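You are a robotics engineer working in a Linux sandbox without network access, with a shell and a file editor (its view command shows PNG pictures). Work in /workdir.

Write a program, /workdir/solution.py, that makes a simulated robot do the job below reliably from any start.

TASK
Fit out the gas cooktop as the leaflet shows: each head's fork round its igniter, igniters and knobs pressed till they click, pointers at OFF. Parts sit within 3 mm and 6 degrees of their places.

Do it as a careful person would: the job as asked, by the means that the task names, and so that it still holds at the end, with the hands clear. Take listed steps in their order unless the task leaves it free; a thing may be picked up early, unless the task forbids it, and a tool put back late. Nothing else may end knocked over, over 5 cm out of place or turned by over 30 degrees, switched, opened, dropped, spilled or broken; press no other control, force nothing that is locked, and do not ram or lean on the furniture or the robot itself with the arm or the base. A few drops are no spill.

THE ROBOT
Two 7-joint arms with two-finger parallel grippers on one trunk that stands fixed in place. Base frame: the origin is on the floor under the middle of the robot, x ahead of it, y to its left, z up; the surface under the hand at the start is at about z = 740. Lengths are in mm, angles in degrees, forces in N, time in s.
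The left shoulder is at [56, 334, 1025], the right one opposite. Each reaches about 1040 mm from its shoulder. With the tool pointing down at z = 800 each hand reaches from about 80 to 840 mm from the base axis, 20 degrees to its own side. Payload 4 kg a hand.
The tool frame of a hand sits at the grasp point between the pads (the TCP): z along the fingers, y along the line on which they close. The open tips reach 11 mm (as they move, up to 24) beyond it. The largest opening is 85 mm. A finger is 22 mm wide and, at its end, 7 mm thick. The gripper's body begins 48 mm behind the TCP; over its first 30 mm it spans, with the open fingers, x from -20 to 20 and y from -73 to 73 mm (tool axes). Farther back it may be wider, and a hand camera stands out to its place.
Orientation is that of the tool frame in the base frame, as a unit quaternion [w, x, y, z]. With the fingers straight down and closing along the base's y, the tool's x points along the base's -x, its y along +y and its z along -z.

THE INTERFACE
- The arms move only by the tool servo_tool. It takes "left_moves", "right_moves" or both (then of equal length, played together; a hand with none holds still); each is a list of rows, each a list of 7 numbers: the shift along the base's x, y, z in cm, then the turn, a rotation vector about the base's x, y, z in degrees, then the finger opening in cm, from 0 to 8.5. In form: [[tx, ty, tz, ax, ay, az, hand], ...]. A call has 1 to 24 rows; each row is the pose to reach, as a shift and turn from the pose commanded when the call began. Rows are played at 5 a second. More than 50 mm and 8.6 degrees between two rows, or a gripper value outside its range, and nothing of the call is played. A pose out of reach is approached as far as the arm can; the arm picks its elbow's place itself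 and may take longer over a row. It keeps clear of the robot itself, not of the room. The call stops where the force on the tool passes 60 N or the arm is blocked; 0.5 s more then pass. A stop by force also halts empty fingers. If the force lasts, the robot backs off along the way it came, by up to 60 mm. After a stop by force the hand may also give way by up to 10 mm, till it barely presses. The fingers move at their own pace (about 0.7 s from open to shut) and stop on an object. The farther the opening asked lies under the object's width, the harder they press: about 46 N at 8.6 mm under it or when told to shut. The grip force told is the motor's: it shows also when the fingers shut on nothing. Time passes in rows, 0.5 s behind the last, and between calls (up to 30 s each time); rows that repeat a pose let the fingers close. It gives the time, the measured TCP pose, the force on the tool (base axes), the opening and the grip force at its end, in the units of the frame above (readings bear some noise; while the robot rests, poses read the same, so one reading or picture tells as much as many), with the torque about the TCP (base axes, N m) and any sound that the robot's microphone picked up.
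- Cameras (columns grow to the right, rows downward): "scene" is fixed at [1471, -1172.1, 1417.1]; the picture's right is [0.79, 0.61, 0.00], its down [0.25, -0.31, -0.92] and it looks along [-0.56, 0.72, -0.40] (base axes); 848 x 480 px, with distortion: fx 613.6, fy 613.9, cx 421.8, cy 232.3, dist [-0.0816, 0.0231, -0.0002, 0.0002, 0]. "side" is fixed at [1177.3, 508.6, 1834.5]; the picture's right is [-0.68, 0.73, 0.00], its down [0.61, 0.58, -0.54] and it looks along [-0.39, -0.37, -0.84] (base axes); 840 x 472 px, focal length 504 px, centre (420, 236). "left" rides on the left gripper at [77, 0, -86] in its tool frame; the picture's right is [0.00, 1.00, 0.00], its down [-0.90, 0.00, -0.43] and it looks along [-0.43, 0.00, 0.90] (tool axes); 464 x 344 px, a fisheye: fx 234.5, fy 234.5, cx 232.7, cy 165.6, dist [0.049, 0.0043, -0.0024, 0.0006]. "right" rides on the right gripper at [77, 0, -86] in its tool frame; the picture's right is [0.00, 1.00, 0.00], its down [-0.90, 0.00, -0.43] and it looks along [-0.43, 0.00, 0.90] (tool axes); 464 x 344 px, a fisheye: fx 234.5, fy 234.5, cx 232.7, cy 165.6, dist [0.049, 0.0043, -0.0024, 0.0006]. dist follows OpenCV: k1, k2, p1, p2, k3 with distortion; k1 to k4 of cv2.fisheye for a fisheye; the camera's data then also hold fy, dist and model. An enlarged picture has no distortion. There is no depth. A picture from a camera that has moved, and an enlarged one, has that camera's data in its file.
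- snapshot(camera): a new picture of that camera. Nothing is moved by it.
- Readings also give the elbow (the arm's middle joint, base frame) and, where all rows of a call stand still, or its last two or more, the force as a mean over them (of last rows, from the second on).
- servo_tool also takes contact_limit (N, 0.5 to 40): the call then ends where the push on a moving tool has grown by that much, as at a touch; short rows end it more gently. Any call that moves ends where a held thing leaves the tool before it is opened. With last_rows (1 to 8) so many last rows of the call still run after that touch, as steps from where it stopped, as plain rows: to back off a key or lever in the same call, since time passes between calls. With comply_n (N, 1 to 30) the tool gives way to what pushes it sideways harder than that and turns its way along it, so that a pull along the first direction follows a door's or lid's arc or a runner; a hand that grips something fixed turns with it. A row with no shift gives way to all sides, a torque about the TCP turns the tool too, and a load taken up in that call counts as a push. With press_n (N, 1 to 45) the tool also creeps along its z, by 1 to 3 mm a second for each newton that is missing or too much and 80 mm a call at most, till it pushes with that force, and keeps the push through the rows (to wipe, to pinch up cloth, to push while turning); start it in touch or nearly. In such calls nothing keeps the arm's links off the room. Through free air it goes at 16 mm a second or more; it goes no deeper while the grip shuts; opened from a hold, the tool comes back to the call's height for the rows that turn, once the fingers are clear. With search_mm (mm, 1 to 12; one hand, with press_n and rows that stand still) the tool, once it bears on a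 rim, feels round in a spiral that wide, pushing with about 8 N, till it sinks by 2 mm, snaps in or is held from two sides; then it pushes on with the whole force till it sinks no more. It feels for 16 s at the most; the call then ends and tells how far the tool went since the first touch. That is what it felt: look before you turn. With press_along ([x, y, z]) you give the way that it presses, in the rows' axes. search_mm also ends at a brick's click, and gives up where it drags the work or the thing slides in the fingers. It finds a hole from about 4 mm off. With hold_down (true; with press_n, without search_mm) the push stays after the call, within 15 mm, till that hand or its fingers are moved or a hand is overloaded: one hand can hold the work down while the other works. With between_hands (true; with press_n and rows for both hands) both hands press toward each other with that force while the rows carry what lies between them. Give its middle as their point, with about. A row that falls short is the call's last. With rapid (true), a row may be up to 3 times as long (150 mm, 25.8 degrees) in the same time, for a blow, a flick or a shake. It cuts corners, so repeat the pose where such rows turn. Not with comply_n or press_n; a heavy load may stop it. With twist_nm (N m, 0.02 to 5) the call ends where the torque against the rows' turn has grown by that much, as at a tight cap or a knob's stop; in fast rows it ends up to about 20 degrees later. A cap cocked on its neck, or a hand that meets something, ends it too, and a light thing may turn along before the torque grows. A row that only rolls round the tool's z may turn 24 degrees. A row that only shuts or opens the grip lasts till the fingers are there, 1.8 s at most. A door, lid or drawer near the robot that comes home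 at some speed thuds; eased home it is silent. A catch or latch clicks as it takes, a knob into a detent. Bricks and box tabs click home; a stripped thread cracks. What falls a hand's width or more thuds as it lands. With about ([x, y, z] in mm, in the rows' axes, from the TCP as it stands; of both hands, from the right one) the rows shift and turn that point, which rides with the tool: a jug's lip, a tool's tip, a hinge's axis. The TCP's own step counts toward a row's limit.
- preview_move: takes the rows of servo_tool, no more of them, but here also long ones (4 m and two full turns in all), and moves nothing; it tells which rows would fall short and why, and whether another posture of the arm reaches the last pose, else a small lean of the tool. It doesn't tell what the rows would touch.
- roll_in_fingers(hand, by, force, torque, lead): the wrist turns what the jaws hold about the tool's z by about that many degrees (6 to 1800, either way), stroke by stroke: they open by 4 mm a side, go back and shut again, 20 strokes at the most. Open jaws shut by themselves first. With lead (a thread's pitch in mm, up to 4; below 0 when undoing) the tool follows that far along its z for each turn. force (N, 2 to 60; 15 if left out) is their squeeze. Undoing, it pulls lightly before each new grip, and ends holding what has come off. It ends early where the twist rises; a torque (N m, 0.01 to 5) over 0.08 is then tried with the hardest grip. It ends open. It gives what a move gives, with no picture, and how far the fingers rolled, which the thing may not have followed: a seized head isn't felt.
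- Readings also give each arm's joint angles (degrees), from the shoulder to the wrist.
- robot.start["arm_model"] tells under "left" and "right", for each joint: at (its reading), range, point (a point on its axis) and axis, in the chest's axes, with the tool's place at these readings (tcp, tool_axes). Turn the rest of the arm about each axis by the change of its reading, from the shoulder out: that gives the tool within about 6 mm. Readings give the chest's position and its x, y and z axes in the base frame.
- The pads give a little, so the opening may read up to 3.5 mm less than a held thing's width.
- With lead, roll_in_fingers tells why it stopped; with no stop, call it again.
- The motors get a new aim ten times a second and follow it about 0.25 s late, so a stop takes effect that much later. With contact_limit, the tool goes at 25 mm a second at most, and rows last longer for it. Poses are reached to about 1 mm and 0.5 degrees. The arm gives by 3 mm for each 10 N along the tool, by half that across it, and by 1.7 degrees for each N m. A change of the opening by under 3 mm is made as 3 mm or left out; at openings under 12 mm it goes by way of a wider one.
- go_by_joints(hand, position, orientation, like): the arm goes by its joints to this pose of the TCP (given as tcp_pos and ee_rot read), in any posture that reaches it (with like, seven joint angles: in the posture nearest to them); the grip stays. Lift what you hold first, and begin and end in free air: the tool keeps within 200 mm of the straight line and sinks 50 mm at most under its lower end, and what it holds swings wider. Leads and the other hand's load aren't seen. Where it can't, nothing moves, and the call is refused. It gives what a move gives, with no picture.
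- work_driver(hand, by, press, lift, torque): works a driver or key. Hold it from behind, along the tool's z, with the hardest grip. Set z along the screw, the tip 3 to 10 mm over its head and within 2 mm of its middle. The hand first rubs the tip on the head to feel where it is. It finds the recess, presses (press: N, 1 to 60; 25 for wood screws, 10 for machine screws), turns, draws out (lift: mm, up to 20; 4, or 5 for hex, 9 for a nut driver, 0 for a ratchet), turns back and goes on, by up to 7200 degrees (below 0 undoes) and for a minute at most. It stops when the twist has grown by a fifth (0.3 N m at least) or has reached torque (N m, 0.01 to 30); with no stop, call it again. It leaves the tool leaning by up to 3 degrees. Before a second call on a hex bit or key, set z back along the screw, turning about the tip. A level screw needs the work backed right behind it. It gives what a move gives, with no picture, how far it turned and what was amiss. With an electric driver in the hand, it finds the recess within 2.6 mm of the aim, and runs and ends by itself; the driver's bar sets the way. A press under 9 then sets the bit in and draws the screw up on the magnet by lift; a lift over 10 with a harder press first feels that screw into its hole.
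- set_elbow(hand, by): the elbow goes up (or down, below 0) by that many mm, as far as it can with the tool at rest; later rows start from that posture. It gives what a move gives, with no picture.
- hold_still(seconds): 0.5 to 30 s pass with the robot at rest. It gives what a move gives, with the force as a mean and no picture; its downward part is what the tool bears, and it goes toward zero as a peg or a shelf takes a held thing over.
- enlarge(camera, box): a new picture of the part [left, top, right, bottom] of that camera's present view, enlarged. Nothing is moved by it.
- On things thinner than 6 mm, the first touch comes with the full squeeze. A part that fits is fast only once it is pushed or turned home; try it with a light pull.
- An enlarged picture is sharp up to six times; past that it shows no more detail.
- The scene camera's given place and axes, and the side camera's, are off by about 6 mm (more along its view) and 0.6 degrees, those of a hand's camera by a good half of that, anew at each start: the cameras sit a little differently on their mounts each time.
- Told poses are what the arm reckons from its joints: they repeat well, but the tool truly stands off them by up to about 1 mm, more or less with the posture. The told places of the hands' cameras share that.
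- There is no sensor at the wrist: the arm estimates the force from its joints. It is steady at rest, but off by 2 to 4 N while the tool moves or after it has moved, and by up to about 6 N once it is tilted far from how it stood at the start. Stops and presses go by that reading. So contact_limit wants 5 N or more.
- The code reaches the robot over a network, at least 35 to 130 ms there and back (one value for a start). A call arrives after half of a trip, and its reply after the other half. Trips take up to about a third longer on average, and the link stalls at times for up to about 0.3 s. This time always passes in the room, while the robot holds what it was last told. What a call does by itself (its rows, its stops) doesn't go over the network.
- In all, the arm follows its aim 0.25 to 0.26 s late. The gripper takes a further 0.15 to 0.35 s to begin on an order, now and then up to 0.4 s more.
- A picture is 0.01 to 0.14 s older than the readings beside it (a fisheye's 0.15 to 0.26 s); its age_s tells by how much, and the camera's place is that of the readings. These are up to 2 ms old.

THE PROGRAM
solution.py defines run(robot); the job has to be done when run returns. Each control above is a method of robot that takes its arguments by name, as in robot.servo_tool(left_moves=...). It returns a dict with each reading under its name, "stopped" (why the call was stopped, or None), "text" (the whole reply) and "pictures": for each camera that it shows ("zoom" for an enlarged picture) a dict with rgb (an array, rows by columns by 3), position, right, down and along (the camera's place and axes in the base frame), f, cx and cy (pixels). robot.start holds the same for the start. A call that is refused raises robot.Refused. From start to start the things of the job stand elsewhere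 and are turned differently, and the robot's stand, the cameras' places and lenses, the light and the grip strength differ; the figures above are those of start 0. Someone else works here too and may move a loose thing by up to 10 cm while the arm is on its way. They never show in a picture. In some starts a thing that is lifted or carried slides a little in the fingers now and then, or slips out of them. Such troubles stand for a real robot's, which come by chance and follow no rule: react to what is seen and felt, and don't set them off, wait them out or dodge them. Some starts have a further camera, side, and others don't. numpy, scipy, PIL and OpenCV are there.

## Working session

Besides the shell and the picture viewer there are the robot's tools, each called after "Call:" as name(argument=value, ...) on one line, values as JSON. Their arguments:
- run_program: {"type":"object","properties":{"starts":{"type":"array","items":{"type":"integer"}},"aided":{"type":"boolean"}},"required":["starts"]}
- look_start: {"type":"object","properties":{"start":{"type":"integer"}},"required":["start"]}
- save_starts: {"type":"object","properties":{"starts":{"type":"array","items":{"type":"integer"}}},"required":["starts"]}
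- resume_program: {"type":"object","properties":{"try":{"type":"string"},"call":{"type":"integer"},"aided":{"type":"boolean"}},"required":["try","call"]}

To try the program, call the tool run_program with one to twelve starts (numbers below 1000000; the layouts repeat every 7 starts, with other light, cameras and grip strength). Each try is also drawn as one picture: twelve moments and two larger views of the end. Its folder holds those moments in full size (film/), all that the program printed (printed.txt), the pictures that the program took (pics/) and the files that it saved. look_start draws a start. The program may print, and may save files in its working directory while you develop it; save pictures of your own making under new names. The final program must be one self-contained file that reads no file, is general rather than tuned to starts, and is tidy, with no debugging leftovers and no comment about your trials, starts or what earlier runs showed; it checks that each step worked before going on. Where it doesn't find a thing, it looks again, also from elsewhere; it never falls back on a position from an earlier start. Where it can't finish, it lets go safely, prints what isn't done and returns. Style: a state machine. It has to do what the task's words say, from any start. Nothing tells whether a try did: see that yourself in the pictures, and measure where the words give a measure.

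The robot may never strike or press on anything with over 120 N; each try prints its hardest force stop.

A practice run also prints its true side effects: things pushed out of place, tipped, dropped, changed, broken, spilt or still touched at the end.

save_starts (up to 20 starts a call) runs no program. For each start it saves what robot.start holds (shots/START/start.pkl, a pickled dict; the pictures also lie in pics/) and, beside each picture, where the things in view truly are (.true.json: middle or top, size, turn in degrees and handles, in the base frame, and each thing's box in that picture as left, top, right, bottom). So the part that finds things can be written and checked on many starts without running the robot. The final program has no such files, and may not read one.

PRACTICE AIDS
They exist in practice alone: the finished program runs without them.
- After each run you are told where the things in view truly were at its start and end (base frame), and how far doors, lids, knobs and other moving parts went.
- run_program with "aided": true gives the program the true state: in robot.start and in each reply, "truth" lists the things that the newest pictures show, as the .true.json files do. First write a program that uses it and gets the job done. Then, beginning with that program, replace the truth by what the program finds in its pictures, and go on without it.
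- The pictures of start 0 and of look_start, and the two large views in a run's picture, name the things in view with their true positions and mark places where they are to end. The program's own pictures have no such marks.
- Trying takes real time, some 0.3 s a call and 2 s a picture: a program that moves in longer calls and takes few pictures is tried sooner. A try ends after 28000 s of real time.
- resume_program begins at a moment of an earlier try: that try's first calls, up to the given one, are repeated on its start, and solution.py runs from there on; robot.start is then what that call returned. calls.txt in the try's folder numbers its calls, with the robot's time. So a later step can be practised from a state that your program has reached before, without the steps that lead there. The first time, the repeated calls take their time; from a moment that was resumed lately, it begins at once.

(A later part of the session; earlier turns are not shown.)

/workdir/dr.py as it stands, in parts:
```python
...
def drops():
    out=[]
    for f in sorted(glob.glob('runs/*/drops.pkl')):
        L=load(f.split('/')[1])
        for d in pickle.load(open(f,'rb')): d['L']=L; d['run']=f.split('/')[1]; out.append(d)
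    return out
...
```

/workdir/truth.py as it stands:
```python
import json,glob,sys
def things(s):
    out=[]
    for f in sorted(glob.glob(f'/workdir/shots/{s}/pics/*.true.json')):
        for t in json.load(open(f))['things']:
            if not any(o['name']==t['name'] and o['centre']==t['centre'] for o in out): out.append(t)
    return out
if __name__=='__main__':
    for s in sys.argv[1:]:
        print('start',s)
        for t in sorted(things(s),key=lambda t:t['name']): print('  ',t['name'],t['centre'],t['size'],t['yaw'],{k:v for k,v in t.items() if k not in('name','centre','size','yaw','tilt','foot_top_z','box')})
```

```bash
cd /workdir && cat src/6_job.py
```

```text
# ---------------------------------------------------------------- the job

TABLE = 740.0
WIDE = [92, 0, 372, 280]
RELAY_SPOTS = [(-55, -62, 0), (-120, -70, 0), (20, -130, 0),          # where to change grip, in the cooktop's frame
               *itertools.product((-440, 440), (-40, 60), [-PLATE])]
MOST_TRIES = 8


class Seat:
    """Where a part belongs, in the cooktop's frame.

    entry: how far over that pose the part begins to engage; under: the seat of the part that carries it."""

    def __init__(self, name, shape, pose, entry, under=None, clicks=False):
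        self.name, self.shape, self.pose, self.entry, self.under = name, shape, pose, entry, under
        self.clicks, self.part = clicks, None


def leaflet_steps():
    """The seats, step by step as the leaflet orders them."""
    igniters, heads, caps, knobs, grates = {}, {}, {}, {}, {}
    for (size, (x, y, r)), spindle in zip(BURNERS.items(), SPINDLES):
        igniters[size] = Seat(size + ' igniter', IGNITER, level(x, y + r + 12, 1.5), 8, clicks=True)
        heads[size] = Seat(size + ' head', HEADS[size], level(x, y, 8), 27)
        caps[size] = Seat(size + ' cap', CAPS[size], level(x, y, 15), 5, heads[size])
        knobs[size] = Seat(size + ' knob', KNOB, level(*spindle, 5.5), 13, clicks=True)
        grates[size] = Seat(size + ' grate', GRATE, level(x, y, 0), 5)
    x, y, _ = BURNERS['large']
    flame_ring = Seat('flame ring', FLAME_RING, level(x, y, 14.3), 5, heads['large'])
    caps['large'] = Seat('large cap', CAPS['large'], level(x, y, 23.2), 5, flame_ring)
    wok_ring = Seat('wok ring', WOK_RING, level(x, y, 45.7), 6.3, grates['large'])
    return [list(step) for step in (igniters.values(), heads.values(), [flame_ring], caps.values(),
                                    knobs.values(), grates.values(), [wok_ring])]


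class Move:
    """One part's way into a seat: by which arm and grasp, and turned by how much from the seat's pose."""

    def __init__(self, cost, part, seat, arm, grasp, turn):
        self.cost, self.part, self.seat, self.arm, self.grasp, self.turn = cost, part, seat, arm, grasp, turn
        self.origin, self.held, self.pushes = part.pose, inverse(grasp), [25, 35, 45]


class Job:
    """The state machine: each state is a method that returns the next one."""

    def __init__(self, robot):
        self.robot, self.arms = robot, [Arm(robot, 'left'), Arm(robot, 'right')]
        self.steps = leaflet_steps()
        self.seats = [seat for step in self.steps for seat in step]
        self.parts = [Thing(seat.shape, None) for seat in self.seats]
        self.tries = {part: 0 for part in self.parts}
        self.grasps = {shape: Grasps(shape) for shape in {seat.shape for seat in self.seats}}
        self.cooktop, self.leaflet, self.rack = Thing(COOKTOP, None), Thing(LEAFLET, None), Thing(RACK, None)
        self.table, self.move, self.lookouts, self.surveys = TABLE, None, [], 0

    def run(self):
        state = self.set_up
        while state:
            state = state()

    # ------------------------------------------------------------ what is known

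    def things(self, without=None):
        everything = [self.cooktop, self.leaflet, self.rack, *self.parts]
        return [thing for thing in everything if thing.pose is not None and thing is not without]

    def near(self, thing, reach=200):
        return [other for other in self.things(thing)
                if other.shape in (COOKTOP, LEAFLET) or apart(other.pose, thing.pose) < reach]

    def seated(self):
        return [seat.part for seat in self.seats if seat.part]

    def loose(self):
        return [part for part in self.parts if part not in self.seated()]

    def place(self, seat, turn=0):
        return upright(self.cooktop.pose @ seat.pose) @ level(0, 0, 0, turn)

    def goal(self):
        """The tool pose that puts the held part into its seat, leaning toward the middle of what carries it."""
        move = self.move
        place = self.place(move.seat, move.turn)
        if move.seat.under:
            place[:2, 3] += 0.65 * (move.seat.under.part.pose - place)[:2, 3]
        return place @ inverse(move.held)

    # ------------------------------------------------------------ moving

    def home(self, arm):
        return tool_pose((540, arm.side * 430, self.table + 320), 0, 10)

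    def travel(self, arm, pose, load=None):
        """Take the hand to a pose over everything in the way, once the other hand has made room."""
        other = self.arms[arm is self.arms[0]]
        if other.pose[1, 3] * other.side < 400 or other.pose[2, 3] < self.table + 280:
            other.follow(route(other.pose, self.home(other), hand_cloud(other.opening - PLAY), self.things()))
        cloud = hand_cloud(arm.width - PLAY)
        if load:
            cloud = np.vstack([cloud, apply(self.move.held, load.shape.cloud(8))])
        return arm.follow(route(arm.pose, pose, cloud, self.things(load)), 35 if load else 48)

    def holding(self):
        arm = self.move.arm
        return arm.opening == 0 and abs(arm.width - self.move.part.shape.width) < 4

    # ------------------------------------------------------------ seeing

    def close_up(self, arm, thing):
        return arm.look(apply(thing.pose, (0, 0, thing.shape.height / 2)), max(thing.shape.size + 10, 22))

    def sight(self, thing, views, reach, turn):
        """Refit a standing thing that is known within `reach` mm and `turn` degrees.

        Returns how well it matches, or 0 if it is not there."""
        before, others = thing.pose, self.near(thing)
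        turn = turn if thing.shape.symmetry > 5 else 0
        choose(thing, views, around(thing.pose, reach, 1), 0.6, others)
        choose(thing, views, around(thing.pose, 0, 1, turn, 1), 0.4, others)
        quality = fit(thing, views, (2, 2, 1, 0.01, 0.01, 3 if turn else 0.01), others)
        colours = [colour for colour in (view.colour(thing) for view in views) if colour]
        dark = colours and np.mean(colours, 0)[0] < 0.55
        if quality > 0.55 and (dark or thing.shape.colour != 'dark'):
            return quality
        thing.pose = before
        return 0

    def recognise(self, arm, thing):
        """Whether a thing is at about its pose, and fits there better than the others of its kind."""
        shape, pose = thing.shape, thing.pose
        views, turn = self.close_up(arm, thing), 4 if shape in (GRATE, RACK) else shape.symmetry / 2
        rivals = [rival for kind in KINDS if shape in kind for rival in kind if rival is not shape]
        quality = self.sight(thing, views, 4, turn)
        return quality and all(self.sight(Thing(rival, pose), views, 7, 180) < quality for rival in rivals)

    def see_held(self):
        """Refit the part between the pads, where it may have slid; True if it is there."""
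        move, arm, part = self.move, self.move.arm, self.move.part
        part.pose = arm.pose @ move.held
        if not self.holding():
            return False
        views = self.close_up(arm, part)
        part.pose = arm.pose @ move.held
        pads = level(*apply(arm.pose, (0, 0, tip_reach(arm.width) - 8)), heading_of(arm.pose))
        slides = [pads @ frame((x, 0, z)) @ inverse(pads) for x in spread(3, 0.5) for z in spread(8, 1)]
        choose(part, views, np.array(slides) @ part.pose, 0.25)
        if part.shape.symmetry == 360:
            choose(part, views, around(part.pose, 0, 1, 12, 1), 0.3)
        quality = fit(part, views, (1, 0.4, 1.5, 1, 2, 2), axes=pads, windows=(0.9, 0.6))
        move.held = inverse(arm.pose) @ part.pose
        return quality > 0.45

    def see_seat(self, arm, seat):
        """Refit the cooktop from what lies round a seat, and the part that carries the seat."""
        spot, before = self.place(seat)[:3, 3], self.cooktop.pose
        views = arm.look(spot, 130) + (arm.look(spot, seat.shape.size + 22) if seat.shape.size < 50 else [])
        others = self.things(self.cooktop)
        choose(self.cooktop, views, around(before, 3, 0.75), 0.5, others)
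        if fit(self.cooktop, views, (1.5, 1.5, 1.5, 0.1, 0.1, 0.3), others, frame(spot)) < 0.45:
            self.cooktop.pose = before
            return False
        for part in self.seated():
            part.pose = self.cooktop.pose @ inverse(before) @ part.pose
        base = seat.under and seat.under.part
        return not base or fit(base, views, (1, 1, 0.5, 0.1, 0.1, 1), self.things(base)) > 0.4

    def scan(self, arm, z):
        """Look for the things whose place is not known on the level z in view."""
        view = arm.picture(WIDE)
        for thing in [*self.loose(), self.rack]:
            if thing.pose is not None and self.in_plain_view(view, thing):
                if not self.sight(thing, [view], 2, 2) and not self.sight(thing, self.close_up(arm, thing), 4, 6):
                    thing.pose = None
        reach = 0.85 * (view.eye[2] - z)
        centre = view.eye + view.camera[:3, 2] * (z - view.eye[2]) / view.camera[2, 2]
        plan = Plan([view], centre[:2] - reach, centre[:2] + reach, 1.5)
        for shape in (GRATE, WOK_RING, RACK, *HEADS.values(), FLAME_RING, *CAPS.values(), KNOB, IGNITER):
            lost = [thing for thing in [*self.parts, self.rack] if thing.shape is shape and thing.pose is None]
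            for pose in self.candidates(plan, shape, z, len(lost) + 3) if lost else []:
                thing = Thing(shape, pose)
                if lost and self.is_free(thing) and self.recognise(arm, thing):
                    lost.pop().pose = thing.pose

    def candidates(self, plan, shape, z, count):
        yaws = np.arange(0, shape.symmetry, 3) if shape in (GRATE, RACK) else [90]
        poses = [pose for score, pose in plan.matches(shape, z, yaws, count) if score > 0.45]
        if shape is IGNITER and self.rack.pose is not None:
            poses = [self.rack.pose @ level(x, 0, 6.5) for x in (-45, 0, 45)] + poses
        return poses

    def in_plain_view(self, view, thing):
        points = apply(thing.pose, thing.shape.edges[:, :3])
        steep = unit(view.eye - thing.pose[:3, 3])[2] > 0.8
        return steep and view.shows(points, self.near(thing)).mean() > 0.8

    def is_free(self, thing):
        """Whether a thing could stand there, beside those that are known."""
        cloud = apply(thing.pose, np.vstack([thing.shape.cloud(8), [0, 0, 0]])) + [0, 0, 4]
        others = [other for other in self.near(thing, 260)
                  if other is not self.leaflet and not (thing.shape is IGNITER and other is self.rack)]
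        return clearance(cloud[None], others)[0] > -3.5 and all(apart(o.pose, thing.pose) > 15 for o in others)

    # ------------------------------------------------------------ choosing

    def best_move(self, part, seat):
        """The cheapest move that brings a part into a seat, if need be by way of a relay spot."""
        grasps, others = self.grasps[part.shape], self.things(part)
        turns = np.arange(part.shape.turns) * 360 / part.shape.turns
        pick = grasps.costs(self.arms, upright(part.pose), self.near(part, 300))
        place = grasps.costs(self.arms, self.place(seat), others)

        def move(cost, to, turn, index):
            return Move(cost, part, to, self.arms[index[0]], grasps.poses[index[1], index[2]], turn)

        costs, indices = pairings(pick, place)
        costs = np.where(turns % part.shape.symmetry == 0, costs + np.abs(wrap(turns)) * 1e-4, np.inf)
        moves = [move(costs.min(), seat, turns[costs.argmin()], indices[costs.argmin()])]
        for position in RELAY_SPOTS if costs.min() > 4 else []:
            spot = Seat('relay', part.shape, level(*position), 0)
            if apart(self.place(spot), part.pose) < 20:
                continue
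            footprint = apply(self.place(spot), part.shape.cloud(8)) + [0, 0, 1]
            if clearance(footprint[None], others)[0] > 6:
                there = grasps.costs(self.arms, self.place(spot), others)
                (first, indices), (second, _) = pairings(pick, there), pairings(there, place)
                fits = (turns[:, None] + turns) % part.shape.symmetry == 0
                total = first + np.where(fits, second, np.inf).min(1) + 4
                moves.append(move(total.min(), spot, turns[total.argmin()], indices[total.argmin()]))
        return min(moves, key=lambda move: move.cost)

    # ------------------------------------------------------------ states

    def set_up(self):
        for arm in self.arms:
            arm.unfold(self.home(arm))
            if not arm.calibrate():
                arm.follow([shifted(self.home(arm), (60, arm.side * 60, -60))])
                arm.calibrate()
        return self.find_cooktop

    def find_cooktop(self):
        beside, above = [arm.picture(WIDE) for arm in self.arms], []
        for x in (600, 680, 540):
            for arm in self.arms:
                self.travel(arm, tool_pose((x, arm.side * 90, self.table + 300), -20 * arm.side, 10))
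                above.append(arm.picture(WIDE))
            plan = Plan(above, (350, -350), (1000, 350), 3)
            self.cooktop.pose = plan.matches(COOKTOP, self.table + PLATE, np.arange(60, 120, 1.5), 1)[0][1]
            if fit(self.cooktop, above, (5, 5, 8, 0.01, 0.01, 2), windows=(5, 3, 2)) > 0.5:
                break
        else:
            return self.finish
        self.table = self.cooktop.pose[2, 3] - PLATE
        poses = [self.cooktop.pose @ level(x, 280 + y, -PLATE, yaw)
                 for x in spread(180, 8) for y in spread(32, 8) for yaw in spread(9, 3)]
        choose_sheet(self.leaflet, beside + above, poses, [self.cooktop])
        self.lookouts = self.all_lookouts()
        return self.search

    def all_lookouts(self):
        spots = [(540, 430, 10), (720, 430, 20)], [(400, 450, 5), (600, 260, 10), (780, 300, 25), (640, 560, 15)]
        return [(arm, tool_pose((x, arm.side * y, self.table + 320), 0, tilt), self.table)
                for group in spots for arm in self.arms[::-1] for x, y, tilt in group]

    def search(self):
        """Go through the lookouts until every part's place is known."""
        while self.lookouts and any(part.pose is None for part in self.parts):
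            arm, pose, z = self.lookouts.pop(0)
            arm.opening = 85.0
            self.travel(arm, pose)
            self.scan(arm, z)
        return self.choose_move

    def lose(self, part):
        """Forget where a part is and search for it, first about where it was last."""
        arm, (x, y) = self.move.arm, part.pose[:2, 3]
        part.pose = None
        heading = np.degrees(np.arctan2(y - arm.shoulder[1], x - arm.shoulder[0]))
        poses = np.array([tool_pose((x, y, self.table + 250), heading, tilt) @ frame((-back, 0, 0))
                          for tilt in TILTS for back in (0, 40, 80)])
        pose = poses[np.argmin(arm.strain(poses) + np.tile([0, 0.5, 1.5], len(TILTS)))]
        self.lookouts = [(arm, pose, self.table), (arm, pose, self.table + PLATE), *self.all_lookouts()]
        return self.search

    def choose_move(self):
        """Take the next step of the leaflet, with the part of it that is best at hand."""
        step = next(([s for s in step if not s.part] for step in self.steps if not all(s.part for s in step)), [])
        self.move = None
        for shape in {seat.shape: None for seat in step}:
            parts = [part for part in self.loose()
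                     if part.shape is shape and part.pose is not None and self.tries[part] < MOST_TRIES]
            moves = [[self.best_move(part, seat) for part in parts] for seat in step if seat.shape is shape]
            if parts:
                for row, column in zip(*linear_sum_assignment([[min(m.cost, 99) for m in row] for row in moves])):
                    if self.move is None or moves[row][column].cost < self.move.cost:
                        self.move = moves[row][column]
        if self.move is None or not np.isfinite(self.move.cost):
            return self.finish
        return self.approach

    def approach(self):
        move, arm, part = self.move, self.move.arm, self.move.part
        self.tries[part] += 1
        arm.opening = min(part.shape.width + PLAY, 85)
        self.travel(arm, raised(upright(part.pose) @ move.grasp, LOOK))
        if not self.sight(part, self.close_up(arm, part), 5, 12):
            return self.lose(part)
        if apart(part.pose, move.origin) > 4 or abs(wrap(yaw_of(part.pose) - yaw_of(move.origin))) > 6:
            return self.choose_move
        return self.grasp

    def grasp(self):
        move, arm, part = self.move, self.move.arm, self.move.part
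        pose, top = upright(part.pose) @ move.grasp, part.shape.height - part.shape.low
        if arm.lower(pose, [top + 14, top + 4]) and arm.feel(pose, 5):
            arm.grip(0)
            move.held = inverse(arm.pose) @ part.pose
            move.held[1, 3] = inverse(move.grasp)[1, 3]
            if self.holding() and arm.follow([raised(pose, 20)], 6) and self.see_held():
                return self.carry
        return self.put_back

    def put_back(self):
        """Set whatever is still held down where it came from, and look for the part anew."""
        move, arm, part = self.move, self.move.arm, self.move.part
        pose = move.origin @ inverse(move.held)
        if self.holding() and self.travel(arm, raised(pose, 20), part):
            arm.feel(raised(pose, -1), 3)
            part.pose = move.origin
        arm.grip(part.shape.width + PLAY)
        arm.follow([raised(arm.pose, LOOK)])
        return self.lose(part)

    def carry(self):
        move, arm, part, seat = self.move, self.move.arm, self.move.part, self.move.seat
        heading = np.radians(heading_of(self.goal()))
        back = 0 if part.shape.size > 50 else part.shape.width / 2 + 14
        pose = shifted(self.goal(), (-back * np.cos(heading), -back * np.sin(heading), seat.entry + 30))
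        self.travel(arm, pose, part)
        if not self.see_held():
            return self.put_back
        self.see_seat(arm, seat)
        return self.align

    def align(self):
        move, arm, entry = self.move, self.move.arm, self.move.seat.entry
        for _ in range(3):
            goal = self.goal()
            arm.follow([raised(goal, max(arm.pose[2, 3] - goal[2, 3], entry + 22))], 20)
            arm.lower(goal, [entry + 13, entry + 5])
            if not self.see_held():
                return self.put_back
            if np.linalg.norm((self.goal() - goal)[:3, 3] * [1, 1, 0.3]) < 1:
                break
        return self.seat_part

    def seat_part(self):
        move, arm, seat = self.move, self.move.arm, self.move.seat
        goal, arm.clicked = self.goal(), False
        arm.feel(raised(goal, -1.5), 2.5)
        for remedy in (lambda: arm.press(8), arm.probe):
            if seat.entry and arm.pose[2, 3] - goal[2, 3] > (3.5 if seat.clicks else 2.5):
                remedy()
        if seat.clicks and not arm.clicked:
            arm.press(0.55 * arm.squeeze)
        return self.release

    def release(self):
        arm, part = self.move.arm, self.move.part
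        part.pose = arm.pose @ self.move.held
        arm.grip(part.shape.width + PLAY)
        arm.follow([raised(arm.pose, 30), raised(arm.pose, LOOK)], 25)
        return self.check

    def check(self):
        move, arm, part, seat = self.move, self.move.arm, self.move.part, self.move.seat
        views, others, place = self.close_up(arm, part), self.near(part), self.place(seat, move.turn)
        choose(part, views, [*around(part.pose, 2, 0.5), *around(place, 2, 0.5)], 0.3, others)
        if fit(part, views, (1, 1, 1, 1.5, 1.5, 2), others, windows=(0.9, 0.6)) < 0.4:
            return self.lose(part)
        off = inverse(place) @ part.pose
        turned = abs(yaw_of(off)) if part.shape.symmetry > 5 else 0
        if apart(place, part.pose) < 2.2 and abs(off[2, 3]) < 3 and max(lean_of(off), turned) < 4:
            if not seat.clicks or arm.clicked:
                seat.part = part
            elif move.pushes:
                return self.push_home
        return self.choose_move

    def push_home(self):
        """Press a part that has not clicked yet with the finger tips, which can push harder than the grip."""
        move, arm, part = self.move, self.move.arm, self.move.part
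        arm.grip(5)
        pose = self.goal()
        top = apply(part.pose, (0, 0, part.shape.probe[1]))
        pose = shifted(pose, top - apply(pose, (-10, 0, tip_reach(5))))
        arm.lower(pose, [16, 7])
        arm.feel(raised(pose, -2), 2.5)
        while move.pushes and not arm.clicked:
            arm.press(move.pushes.pop(0))
        arm.follow([raised(pose, 20)], 25)
        arm.opening = part.shape.width + PLAY
        arm.follow([raised(self.goal(), LOOK)], 25)
        return self.check

    def finish(self):
        for arm in self.arms:
            self.travel(arm, self.home(arm))
        undone = [seat.name for seat in self.seats if not seat.part]
        print('Not done: ' + ', '.join(undone) if undone else 'The cooktop is fitted out.')


def run(robot):
    Job(robot).run()
```

```bash
cd /workdir && cat src/hook.py exp/drop.py dr.py vw.py build.sh sm.sh mv.sh ed.py; ls; ls runs 2>/dev/null | tail -30
```

```text
# ======== drop experiment
import random
_rng=random.Random(); _D=[]
def _tt(part,near):
    T=[t for t in _S['truth'] if t['name']==_TN.get(part.shape.name,part.shape.name)]
    return T
_carry=Job.carry
def carry(self):
    move,arm,part,seat=self.move,self.move.arm,self.move.part,self.move.seat
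    T0=_tt(part,0); k=int(np.argmin([np.linalg.norm(np.array(t['centre'][:2])-part.pose[:2,3]) for t in T0]))
    listed=np.linalg.norm(np.array(T0[k]['centre'][:2])-part.pose[:2,3])<15
    if not listed or self.tries[part]>2 or _rng.random()>(0.9 if self.tries[part]==1 else 0.5): return _carry(self)
    other=self.arms[arm is self.arms[0]]
    if other.pose[1,3]*other.side<400 or other.pose[2,3]<self.table+280: other.follow(route(other.pose,self.home(other),hand_cloud(other.opening-PLAY),self.things()))
    heading=np.radians(heading_of(self.goal())); back=0 if part.shape.size>50 else part.shape.width/2+14
    pose=shifted(self.goal(),(-back*np.cos(heading),-back*np.sin(heading),seat.entry+30))
    cloud=np.vstack([hand_cloud(arm.width-PLAY),apply(move.held,part.shape.cloud(8))])
    rows=[];last=arm.pose
    for p in route(arm.pose,pose,cloud,self.things(part)): rows+=leg(last,p,35); last=p
    n=_rng.randrange(len(rows)); rows=(rows+[last]*4)[:n+4]
    if len(rows)>24: arm.servo(rows[:-12]); n-=len(rows)-12; rows=rows[-12:]
    R=[np.r_[(p-arm.pose)[:3,3]/10,turn_between(arm.pose,p),0 if i<n else min(8.5,part.shape.width/10+2)].tolist() for i,p in enumerate(rows)]
    arm.read(self.robot.servo_tool(**{arm.name+'_moves':R})); arm.opening=min(85,part.shape.width+20)
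    at=rows[n+1]@move.held; arm.follow([raised(arm.pose,LOOK)]); arm.opening=85.
    def over(x,y,z,dy=0):
        h=np.degrees(np.arctan2(y-arm.shoulder[1],x-arm.shoulder[0]))
        P=np.array([tool_pose((x,y,z),h,t)@frame((-b,dy,0)) for t in TILTS for b in (0,40,80)])
        return P[np.argmin(arm.strain(P)+np.tile([0,.5,1.5],len(TILTS)))]
    part.pose=None; V=[]
    for dy in (-45,45):
        self.travel(arm,over(*at[:2,3],self.table+230,dy)); V.append(arm.picture(WIDE).id)
    t=min(_tt(part,0),key=lambda t:min([np.linalg.norm(np.array(t['centre'])-o['centre']) for j,o in enumerate(T0) if j!=k]+[1e3])<2 or -1)
    c=np.array(t['centre'],float); C=[]
    if c[2]>700 and abs(c[1])<700:
        for dy in (-35,35):
            self.travel(arm,over(c[0],c[1],c[2]+(110 if part.shape.size<60 else 150),dy)); C+=[v.id for v in arm.look(c,part.shape.size+25)]
    _log('DROP',part.shape.name,'from',_pv(at).round(0),'to',c,'yaw',t['yaw'],'tilt',t.get('tilt'),'size',t['size'],V,C)
    _D.append(dict(name=part.shape.name,at=at,truth=t,wide=V,close=C,things=[(o.shape.name,o.pose) for o in self.things()])); _pk.dump(_D,open('drops.pkl','wb'))
    if c[2]>700 and t.get('tilt',0)<6:
        part.pose=level(c[0],c[1],c[2]-part.shape.height/2,t['yaw'])@level(0,-8.5 if 'head' in part.shape.name else 0,0); return self.choose_move
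    self.parts.remove(part); dead=[s for s in self.seats if s.shape is part.shape and not s.part][:1]
    for _ in range(2): dead+=[s for s in self.seats if s.under in dead and s not in dead]
    self.steps=[[s for s in st if s not in dead] for st in self.steps]; self.seats=[s for s in self.seats if s not in dead]
    return self.choose_move
Job.carry=carry
exec(open('vw.py').read().split("if __name__")[0])
def drops():
    out=[]
    for f in sorted(glob.glob('runs/*/drops.pkl')):
        L=load(f.split('/')[1])
        for d in pickle.load(open(f,'rb')): d['L']=L; d['run']=f.split('/')[1]; out.append(d)
    return out
if __name__=='__main__':
    ims=[]
    for k,d in enumerate(drops()):
        if d['truth']['tilt']>int(sys.argv[1]) and d['close']:
            im=(view(d['L'],d['close'][0]).rgb**.8*255).astype(np.uint8); im=cv2.resize(im,None,fx=380/max(im.shape),fy=380/max(im.shape),interpolation=cv2.INTER_AREA)
            cv2.putText(im,'%d %s t%d'%(k,d['name'],d['truth']['tilt']),(4,14),0,.5,(255,0,0)); ims.append(im)
    mont(ims,'v/a.png',5)
exec(open('/workdir/dev.py').read().replace('[1-3]','[1-6]'))
SH={s.name:s for s in [COOKTOP,RACK,LEAFLET,IGNITER,FLAME_RING,KNOB,GRATE,WOK_RING,*HEADS.values(),*CAPS.values()]}
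def load(run):
    d=glob.glob(f'/workdir/runs/{run}*')[0] if '_' not in str(run) else f'/workdir/runs/{run}'
    return pickle.load(open(d+'/log.pkl','rb'))
def view(L,i):
    p=L['pics'][i]; v=View(dict(p,rgb=cv2.imdecode(p['jpg'],1)[...,::-1].copy()),p['camera'],Thing(hand_shape(p['w']),p['tool'])); v.id=i; v.tool=p['tool']; return v
def showfit(L,k,n=480):
    f=L['fits'][k]; t=Thing(SH[f['name']],f['after']); o=[Thing(SH[a],b) for a,b in f['others']]; out=[]
    for i in f['views']:
        v=view(L,i); im=overlay(v,[t],o,k=n/max(v.rgb.shape),window=.6); cv2.putText(im,'fit%d v%d %s q%.2f'%(k,i,f['name'],f['q']),(4,14),0,.5,(255,255,0)); out.append(im)
    return out
if __name__=='__main__':
    L=load(sys.argv[1]); ims=[]
    for a in sys.argv[2:]:
        if a[0]=='v': im=(view(L,int(a[1:])).rgb*255).astype(np.uint8); cv2.putText(im,a,(4,14),0,.5,(255,255,0)); ims.append(im)
        else: ims+=showfit(L,int(a))
    mont(ims,'v/a.png',min(4,len(ims)))
#!/bin/bash
cd /workdir; cat src/[1-9]*.py > solution.py; if [ "$1" != final ]; then cat hook.py >> solution.py; fi; python3 -m py_compile solution.py && wc -l solution.py
#!/bin/bash
# one line per move
for d in "$@"; do echo "== $d"; awk '/^APPROACH/{printf "\n%s %s %s %s %s", $2,$4,$5,$(NF-2),$NF; next} /RESULT/{s=$0; sub(/.*(OK|NOT)/,"",s); printf " %s%s", ($0~/ OK /?"OK":"NOT"), s} /^PUT_BACK/{printf " PUT_BACK"} /^PUSH_HOME/{printf " PUSH"} /search_mm/{printf " probe"} /left the tool/{printf " SLIP"} /  held False/{printf " heldF"} /^SEARCH/{printf " SEARCH"} /lost: \[.+\]/{printf " %s",$0} /Traceback/{printf " CRASH"} END{print ""}' runs/$d/log.txt | tr -s ' '; tail -1 runs/$d/log.txt | cut -c1-60; done
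#!/bin/bash
# mv.sh run n [from-state] [to-state]
awk -v N=$2 '/^APPROACH/{n++} n==N' runs/$1/log.txt | sed -n "/^${3:-APPROACH}/,/^${4:-CHOOSE}/p" | sed -e 's/ q \[[^]]*\]//' -e "s/\['stops so far[^]]*\]//" -e 's/; the commanded pose.*measured one//' -e "s/'press_along': \[0, 0, -1\], //" -e "s/'contact_limit'/cl/" | tr -s ' ' | cut -c1-${W:-170}
def sub(f,a,b,cnt=1):
    f={'1':'src/1_geometry.py','2':'src/2_shapes.py','3':'src/3_vision.py','4':'src/4_arms.py','5':'src/5_planner.py','6':'src/6_job.py'}.get(f,f)
    s=open(f).read(); assert a in s,(f,a); open(f,'w').write(s.replace(a,b,cnt))
def between(f,a,b,new):
    f={'1':'src/1_geometry.py','2':'src/2_shapes.py','3':'src/3_vision.py','4':'src/4_arms.py','5':'src/5_planner.py','6':'src/6_job.py'}.get(f,f)
    s=open(f).read(); i=s.index(a); j=s.index(b,i); open(f,'w').write(s[:i]+new+s[j:])
__pycache__
build.sh
dev.py
dr.py
ed.py
ex.sh
exp
geo.py
hook.py
lib0.py
mont.py
mv.sh
old
pics
runs
shots
sm.sh
solution.py
src
st1.py
start0
t.py
t1.py
t10.py
t11.py
t12.py
t2.py
t3.py
t4.py
t5.py
t6.py
t7.py
t8.py
t9.py
truth.py
v
vw.py
005_start1
006_start1
007_start0
007_start1
007_start10
007_start11
007_start2
007_start3
007_start4
007_start5
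007_start6
007_start7
007_start8
007_start9
008_start0
008_start4
009_start0
010_start0
011_start0
012_start14
012_start15
012_start16
012_start17
013_start21
013_start22
013_start23
013_start24
013_start25
013_start26
013_start27cat: src/hook.py: No such file or directory
```

```bash
cd /workdir && cat hook.py dev.py mont.py; python3 dr.py 5; python3 - <<'E'
import sys; sys.argv=['x']
from dr import *
D=drops()
for k,d in enumerate(D):
    t=d['truth']; print(k,d['run'][4:],d['name'],'at',d['at'][:3,3].round(),'to',t['centre'],'tilt',t['tilt'],'yaw',t['yaw'],t['size'])
E
```

```text
# ======== development hook
import pickle as _pk, time as _tm, traceback as _tb, os as _os
np.set_printoptions(precision=2,suppress=True,linewidth=250)
_L=open('log.txt','w'); _S=dict(t=0,n=0,truth=None,job=None,state='',pics=[],call=0)
def _log(*a): print(*a,file=_L,flush=True)
def _pv(T): return np.r_[T[:3,3],yaw_of(T),lean_of(T)]
def _six(T): return np.r_[T[:3,3],Rotation.from_matrix(T[:3,:3]).as_rotvec(degrees=True)]
_read=Arm.read
def read(self,r):
    _read(self,r); _S['t']=r['t']
    if r.get('truth'): _S['truth']=r['truth']
Arm.read=read
_servo=Arm.servo
def servo(self,poses,**o):
    ok=_servo(self,poses,**o); d=(self.pose-poses[-1])[:3,3]; r=_S['last']
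    _log('   #%d %.1f %s n%d %s'%(_S['call'],_S['t'],self.name[0],len(poses),o or ''),self.pose[:3,3].round(1),'h%.0f t%.0f'%(heading_of(self.pose),180-lean_of(self.pose)),'err',d.round(1),'%.1f'%np.linalg.norm(turn_between(self.pose,poses[-1])),'F',self.force,'w',self.width,self.squeeze,'q',np.round(r[self.name+'_joint angles'])[[3,4,5,6]],r.get('heard') or '',self.stopped or '',[l for l in r['text'].split('\n') if not l.startswith(('left','right','chest','t:','heard','stopped','truth'))] or '')
    return ok
Arm.servo=servo
class _Spy:
    def __init__(s,r): s._r=r
    def __getattr__(s,k):
        f=getattr(s._r,k)
        if k in('start','Refused'): return f
        def g(**kw):
            r=f(**kw); _S['call']+=1
            if k!='enlarge': _S['last']=r
            if r.get('truth'): _S['truth']=r['truth']
            if k=='enlarge': _S['pic']=r['pictures']['zoom']
            return r
        return g
_picture=Arm.picture
def picture(self,box):
    v=_picture(self,box); p=_S['pic']; v.id=len(_S['pics'])
    _S['pics'].append(dict(jpg=cv2.imencode('.jpg',np.ascontiguousarray(p['rgb'][...,::-1]),[cv2.IMWRITE_JPEG_QUALITY,97,cv2.IMWRITE_JPEG_SAMPLING_FACTOR,cv2.IMWRITE_JPEG_SAMPLING_FACTOR_444])[1],f=p['f'],cx=p['cx'],cy=p['cy'],camera=v.camera,tool=self.pose,w=self.width,state=_S['state'],call=_S['call'],truth=_S['truth']))
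    return v
Arm.picture=picture
_fit=fit; _F=[]
_TN={'grate':'pan grate','knob':'burner knob','cooktop':'gas cooktop',**{k+' head':k+' burner head' for k in BURNERS},**{k+' cap':k+' burner cap' for k in BURNERS}}
def fit(thing,views,sigma,others=(),axes=None,**kw):
    p0=thing.pose; q=_fit(thing,views,sigma,others,axes,**kw); tr=''
    T=[t for t in (_S['truth'] or []) if t['name']==_TN.get(thing.shape.name,thing.shape.name)]
    if T:
        c=apply(thing.pose,(0,8.5 if 'head' in thing.shape.name else 0,getattr(thing.shape,'height',-28)/2)); t=min(T,key=lambda t:np.linalg.norm(c-t['centre']))
        tr='| vs truth %s yaw %.1f tilt %s'%((c-t['centre']).round(1),wrap(yaw_of(thing.pose)-t['yaw'],max(getattr(thing.shape,'symmetry',360),1)),t.get('tilt'))
    _F.append(dict(name=thing.shape.name,before=p0,after=thing.pose,q=q,views=[v.id for v in views],state=_S['state'],others=[(o.shape.name,o.pose) for o in others],sigma=sigma,axes=axes))
    _log('      fit%d %s v%s q%.2f'%(len(_F)-1,thing.shape.name,[v.id for v in views],q),_pv(thing.pose).round(1),tr)
    return q
_held=Job.see_held
def see_held(self,*a,**k):
    ok=_held(self,*a,**k); m=self.move; _log('      held',ok,_six(m.grasp@m.held).round(2)); return ok
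Job.see_held=see_held
def _run(self):
    state=self.set_up; t0=_tm.time()
    try:
        while state:
            _S['state']=state.__name__; m=self.move; name=state.__name__
            _log('%s t=%.0f real=%.0f'%(name.upper(),_S['t'],_tm.time()-t0),*([m.seat.name,m.part.shape.name,m.arm.name,'cost %.1f'%m.cost] if name=='approach' else []))
            state=state()
            if name=='check' and m.part.pose is not None: _log('   RESULT',m.seat.name,'OK' if m.seat.part else 'NOT','click' if m.arm.clicked and m.seat.clicks else '',_pv(inverse(self.place(m.seat,m.turn))@m.part.pose).round(1))
            if name=='search': _log('   lost:',[p.shape.name for p in self.parts if p.pose is None])
            if name=='find_cooktop' and self.leaflet.pose is not None: _log('   leaflet',_pv(self.leaflet.pose),'table',self.table)
    except BaseException:
        _log(_tb.format_exc()); raise
    finally:
        _pk.dump(dict(pics=_S['pics'],fits=_F),open('log.pkl','wb'))
Job.run=_run
def run(robot):
    Job(_Spy(robot)).run()
import glob,pickle,sys,time
import numpy as np, cv2
exec(''.join(open(f).read() for f in sorted(glob.glob('/workdir/src/[1-3]*.py'))))
from mont import mont
from truth import things
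np.set_printoptions(precision=2,suppress=True,linewidth=200)
MOUNT0=frame((77,0,-85.5)); a=np.radians(25.5); MOUNT0[:3,:3]=np.array([[0,1,0],[-np.cos(a),0,-np.sin(a)],[-np.sin(a),0,np.cos(a)]]).T
def told(p):
    R=np.array([p['right'],p['down'],p['along']],float).T; u,_,vt=np.linalg.svd(R); T=np.eye(4); T[:3,:3]=u@vt; T[:3,3]=p['position']; return T
def mk(p,mount=MOUNT0,w=None,hand=True):
    tool=told(p)@inverse(MOUNT0); v=View(p,tool@mount,Thing(hand_shape(w if w is not None else p.get('w',85)),tool) if hand else None); v.tool=tool; return v
def logs(run,s): return pickle.load(open(f'/workdir/runs/{run:03d}_start{s}/log.pkl','rb'))
def overlay(view,ths,others=(),k=2,window=.8,crop=None):
    im=cv2.resize((np.clip(view.rgb,0,1)**.8*255).astype(np.uint8),None,fx=k,fy=k,interpolation=cv2.INTER_CUBIC)
    for t in ths:
        rows=measure(t,[view],[o for o in others if o is not t],window)
        for r,uv in zip(rows,view.project(rows[:,:3])):
            ok=r[7]>.8 and abs(r[6])<np.hypot(.3,.8*r[8])
            cv2.circle(im,tuple(np.round(((uv+.5)*k-.5)*16).astype(int)),int(16*1.0),(0,255,0) if ok else (255,0,255),-1,cv2.LINE_AA,4)
    return im
def pv(T): return np.r_[T[:3,3],yaw_of(T),lean_of(T)]
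def six(T): return np.r_[T[:3,3],Rotation.from_matrix(T[:3,:3]).as_rotvec(degrees=True)]
import sys, numpy as np
from PIL import Image
def mont(files,out,cols=2,scale=1.0):
    ims=[Image.open(f).convert('RGB') if isinstance(f,str) else Image.fromarray(f) for f in files]
    ims=[i.resize((int(i.width*scale),int(i.height*scale)),Image.LANCZOS) if scale!=1 else i for i in ims]
    w=max(i.width for i in ims);h=max(i.height for i in ims)
    rows=(len(ims)+cols-1)//cols
    M=Image.new('RGB',(w*cols,h*rows))
    for k,i in enumerate(ims): M.paste(i,((k%cols)*w,(k//cols)*h))
    M.save(out)
if __name__=='__main__':
    mont(sys.argv[4:],sys.argv[1],int(sys.argv[2]),float(sys.argv[3]))
0 start21 igniter at [557. -39. 822.] to [550.0, -20.0, 792.0] tilt 90 yaw 109.0 [12.0, 12.0, 33.0]
1 start21 medium head at [574. -50. 835.] to [584.0, -72.0, 798.0] tilt 11 yaw 93.0 [52.0, 69.0, 12.0]
2 start21 small head at [666. -69. 834.] to [649.0, -102.0, 792.0] tilt 0 yaw 97.0 [42.0, 59.0, 12.0]
3 start22 igniter at [488. 126. 825.] to [490.0, 125.0, 796.0] tilt 63 yaw 59.0 [12.0, 12.0, 33.0]
4 start22 igniter at [757. 228. 805.] to [643.0, 310.0, 746.0] tilt 90 yaw 6.0 [12.0, 12.0, 33.0]
5 start22 large head at [ 715. -238.  812.] to [740.0, -256.0, 753.0] tilt 11 yaw 85.0 [62.0, 79.0, 12.0]
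6 start22 small head at [ 621. -189.  809.] to [609.0, -198.0, 792.0] tilt 0 yaw 93.0 [42.0, 59.0, 12.0]
7 start23 igniter at [739. 277. 794.] to [739.0, 276.0, 763.0] tilt 0 yaw 100.0 [12.0, 12.0, 33.0]
8 start23 igniter at [706. 108. 824.] to [696.0, 93.0, 792.0] tilt 90 yaw 149.0 [12.0, 12.0, 33.0]
9 start23 medium head at [ 682. -303.  821.] to [677.0, -313.0, 746.0] tilt 0 yaw 77.0 [52.0, 69.0, 12.0]
10 start23 large head at [ 573. -129.  846.] to [593.0, -160.0, 798.0] tilt 11 yaw 97.0 [62.0, 79.0, 12.0]
11 start23 small head at [729.  73. 852.] to [719.0, 56.0, 792.0] tilt 0 yaw 67.0 [42.0, 59.0, 12.0]
12 start24 igniter at [519. 116. 825.] to [521.0, 117.0, 803.0] tilt 0 yaw 86.0 [12.0, 12.0, 33.0]
13 start24 igniter at [724.  98. 824.] to [724.0, 99.0, 803.0] tilt 0 yaw 88.0 [12.0, 12.0, 33.0]
14 start24 igniter at [724.  98. 824.] to [724.0, 98.0, 803.0] tilt 0 yaw 79.0 [12.0, 12.0, 33.0]
15 start24 large head at [ 716. -250.  809.] to [733.0, -256.0, 746.0] tilt 0 yaw 74.0 [62.0, 79.0, 12.0]
16 start24 medium head at [543.  81. 850.] to [537.0, 76.0, 797.0] tilt 12 yaw 82.0 [52.0, 69.0, 12.0]
17 start24 small head at [ 599. -311.  792.] to [593.0, -308.0, 746.0] tilt 0 yaw 94.0 [42.0, 59.0, 12.0]
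18 start25 igniter at [608.  -6. 823.] to [616.0, 7.0, 803.0] tilt 0 yaw 79.0 [12.0, 12.0, 33.0]
19 start25 igniter at [566. -95. 825.] to [576.0, -80.0, 803.0] tilt 0 yaw 67.0 [12.0, 12.0, 33.0]
20 start25 large head at [ 580. -124.  849.] to [583.0, -154.0, 797.0] tilt 10 yaw 91.0 [62.0, 79.0, 12.0]
21 start25 medium head at [ 673. -283.  824.] to [674.0, -313.0, 746.0] tilt 0 yaw 106.0 [52.0, 69.0, 12.0]
22 start25 medium head at [ 684. -196.  820.] to [667.0, -241.0, 764.0] tilt 73 yaw 138.0 [52.0, 69.0, 12.0]
23 start25 small head at [731.  92. 848.] to [730.0, 100.0, 797.0] tilt 10 yaw 130.0 [42.0, 59.0, 12.0]
24 start25 knob at [823. 209. 818.] to [799.0, 243.0, 758.0] tilt 90 yaw 3.0 [38.0, 38.0, 25.0]
25 start25 knob at [868. 172. 803.] to [880.0, 187.0, 798.0] tilt 0 yaw 64.0 [38.0, 38.0, 25.0]
26 start25 knob at [821.  99. 808.] to [838.0, 123.0, 798.0] tilt 0 yaw 60.0 [38.0, 38.0, 25.0]
27 start25 grate at [ 758. -269.  820.] to [772.0, -289.0, 789.0] tilt 16 yaw 89.0 [181.0, 181.0, 52.0]
28 start25 grate at [571.  94. 821.] to [572.0, 92.0, 812.0] tilt 0 yaw 94.0 [181.0, 181.0, 52.0]
29 start25 grate at [571.  94. 821.] to [571.0, 91.0, 812.0] tilt 0 yaw 94.0 [181.0, 181.0, 52.0]
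30 start25 grate at [628. 291. 864.] to [598.0, 321.0, 766.0] tilt 0 yaw 86.0 [181.0, 181.0, 52.0]
31 start25 grate at [770. 106. 820.] to [771.0, 106.0, 812.0] tilt 0 yaw 95.0 [181.0, 181.0, 52.0]
32 start26 igniter at [697. 185. 815.] to [706.0, 204.0, 803.0] tilt 0 yaw 92.0 [12.0, 12.0, 33.0]
33 start26 igniter at [779. 253. 800.] to [781.0, 262.0, 772.0] tilt 0 yaw 97.0 [12.0, 12.0, 33.0]
34 start26 igniter at [755. 180. 807.] to [741.0, 207.0, 746.0] tilt 90 yaw 117.0 [12.0, 12.0, 33.0]
35 start26 large head at [ 730. -232.  823.] to [748.0, -248.0, 768.0] tilt 69 yaw 126.0 [62.0, 79.0, 12.0]
36 start26 medium head at [ 699. -291.  805.] to [687.0, -296.0, 746.0] tilt 0 yaw 43.0 [52.0, 69.0, 12.0]
37 start26 small head at [ 668. -123.  827.] to [656.0, -142.0, 797.0] tilt 10 yaw 92.0 [42.0, 59.0, 12.0]
38 start26 medium cap at [609. 283. 835.] to [614.0, 313.0, 746.0] tilt 0 yaw 82.0 [56.0, 56.0, 13.0]
39 start26 knob at [721. -56. 814.] to [721.0, -54.0, 798.0] tilt 0 yaw 89.0 [38.0, 38.0, 25.0]
40 start26 knob at [721. -53. 815.] to [722.0, -53.0, 798.0] tilt 0 yaw 83.0 [38.0, 38.0, 25.0]
41 start26 knob at [784. -92. 825.] to [756.0, -74.0, 798.0] tilt 0 yaw 85.0 [38.0, 38.0, 25.0]
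42 start26 grate at [ 519. -464.  807.] to [521.0, -474.0, 766.0] tilt 0 yaw 91.0 [181.0, 181.0, 52.0]
43 start26 grate at [585. 362. 864.] to [581.0, 353.0, 766.0] tilt 0 yaw 119.0 [181.0, 181.0, 52.0]
44 start26 grate at [780.  89. 834.] to [770.0, 104.0, 814.0] tilt 1 yaw 92.0 [181.0, 181.0, 52.0]
45 start27 igniter at [696. 176. 814.] to [702.0, 191.0, 803.0] tilt 0 yaw 94.0 [12.0, 12.0, 33.0]
46 start27 igniter at [742. 163. 816.] to [760.0, 210.0, 803.0] tilt 0 yaw 95.0 [12.0, 12.0, 33.0]
47 start27 large head at [ 614. -155.  841.] to [625.0, -170.0, 797.0] tilt 9 yaw 91.0 [62.0, 79.0, 12.0]
48 start27 medium head at [ 696. -119.  821.] to [689.0, -140.0, 801.0] tilt 16 yaw 90.0 [52.0, 69.0, 12.0]
49 start27 small head at [ 600. -263.  806.] to [587.0, -268.0, 746.0] tilt 0 yaw 87.0 [42.0, 59.0, 12.0]
```

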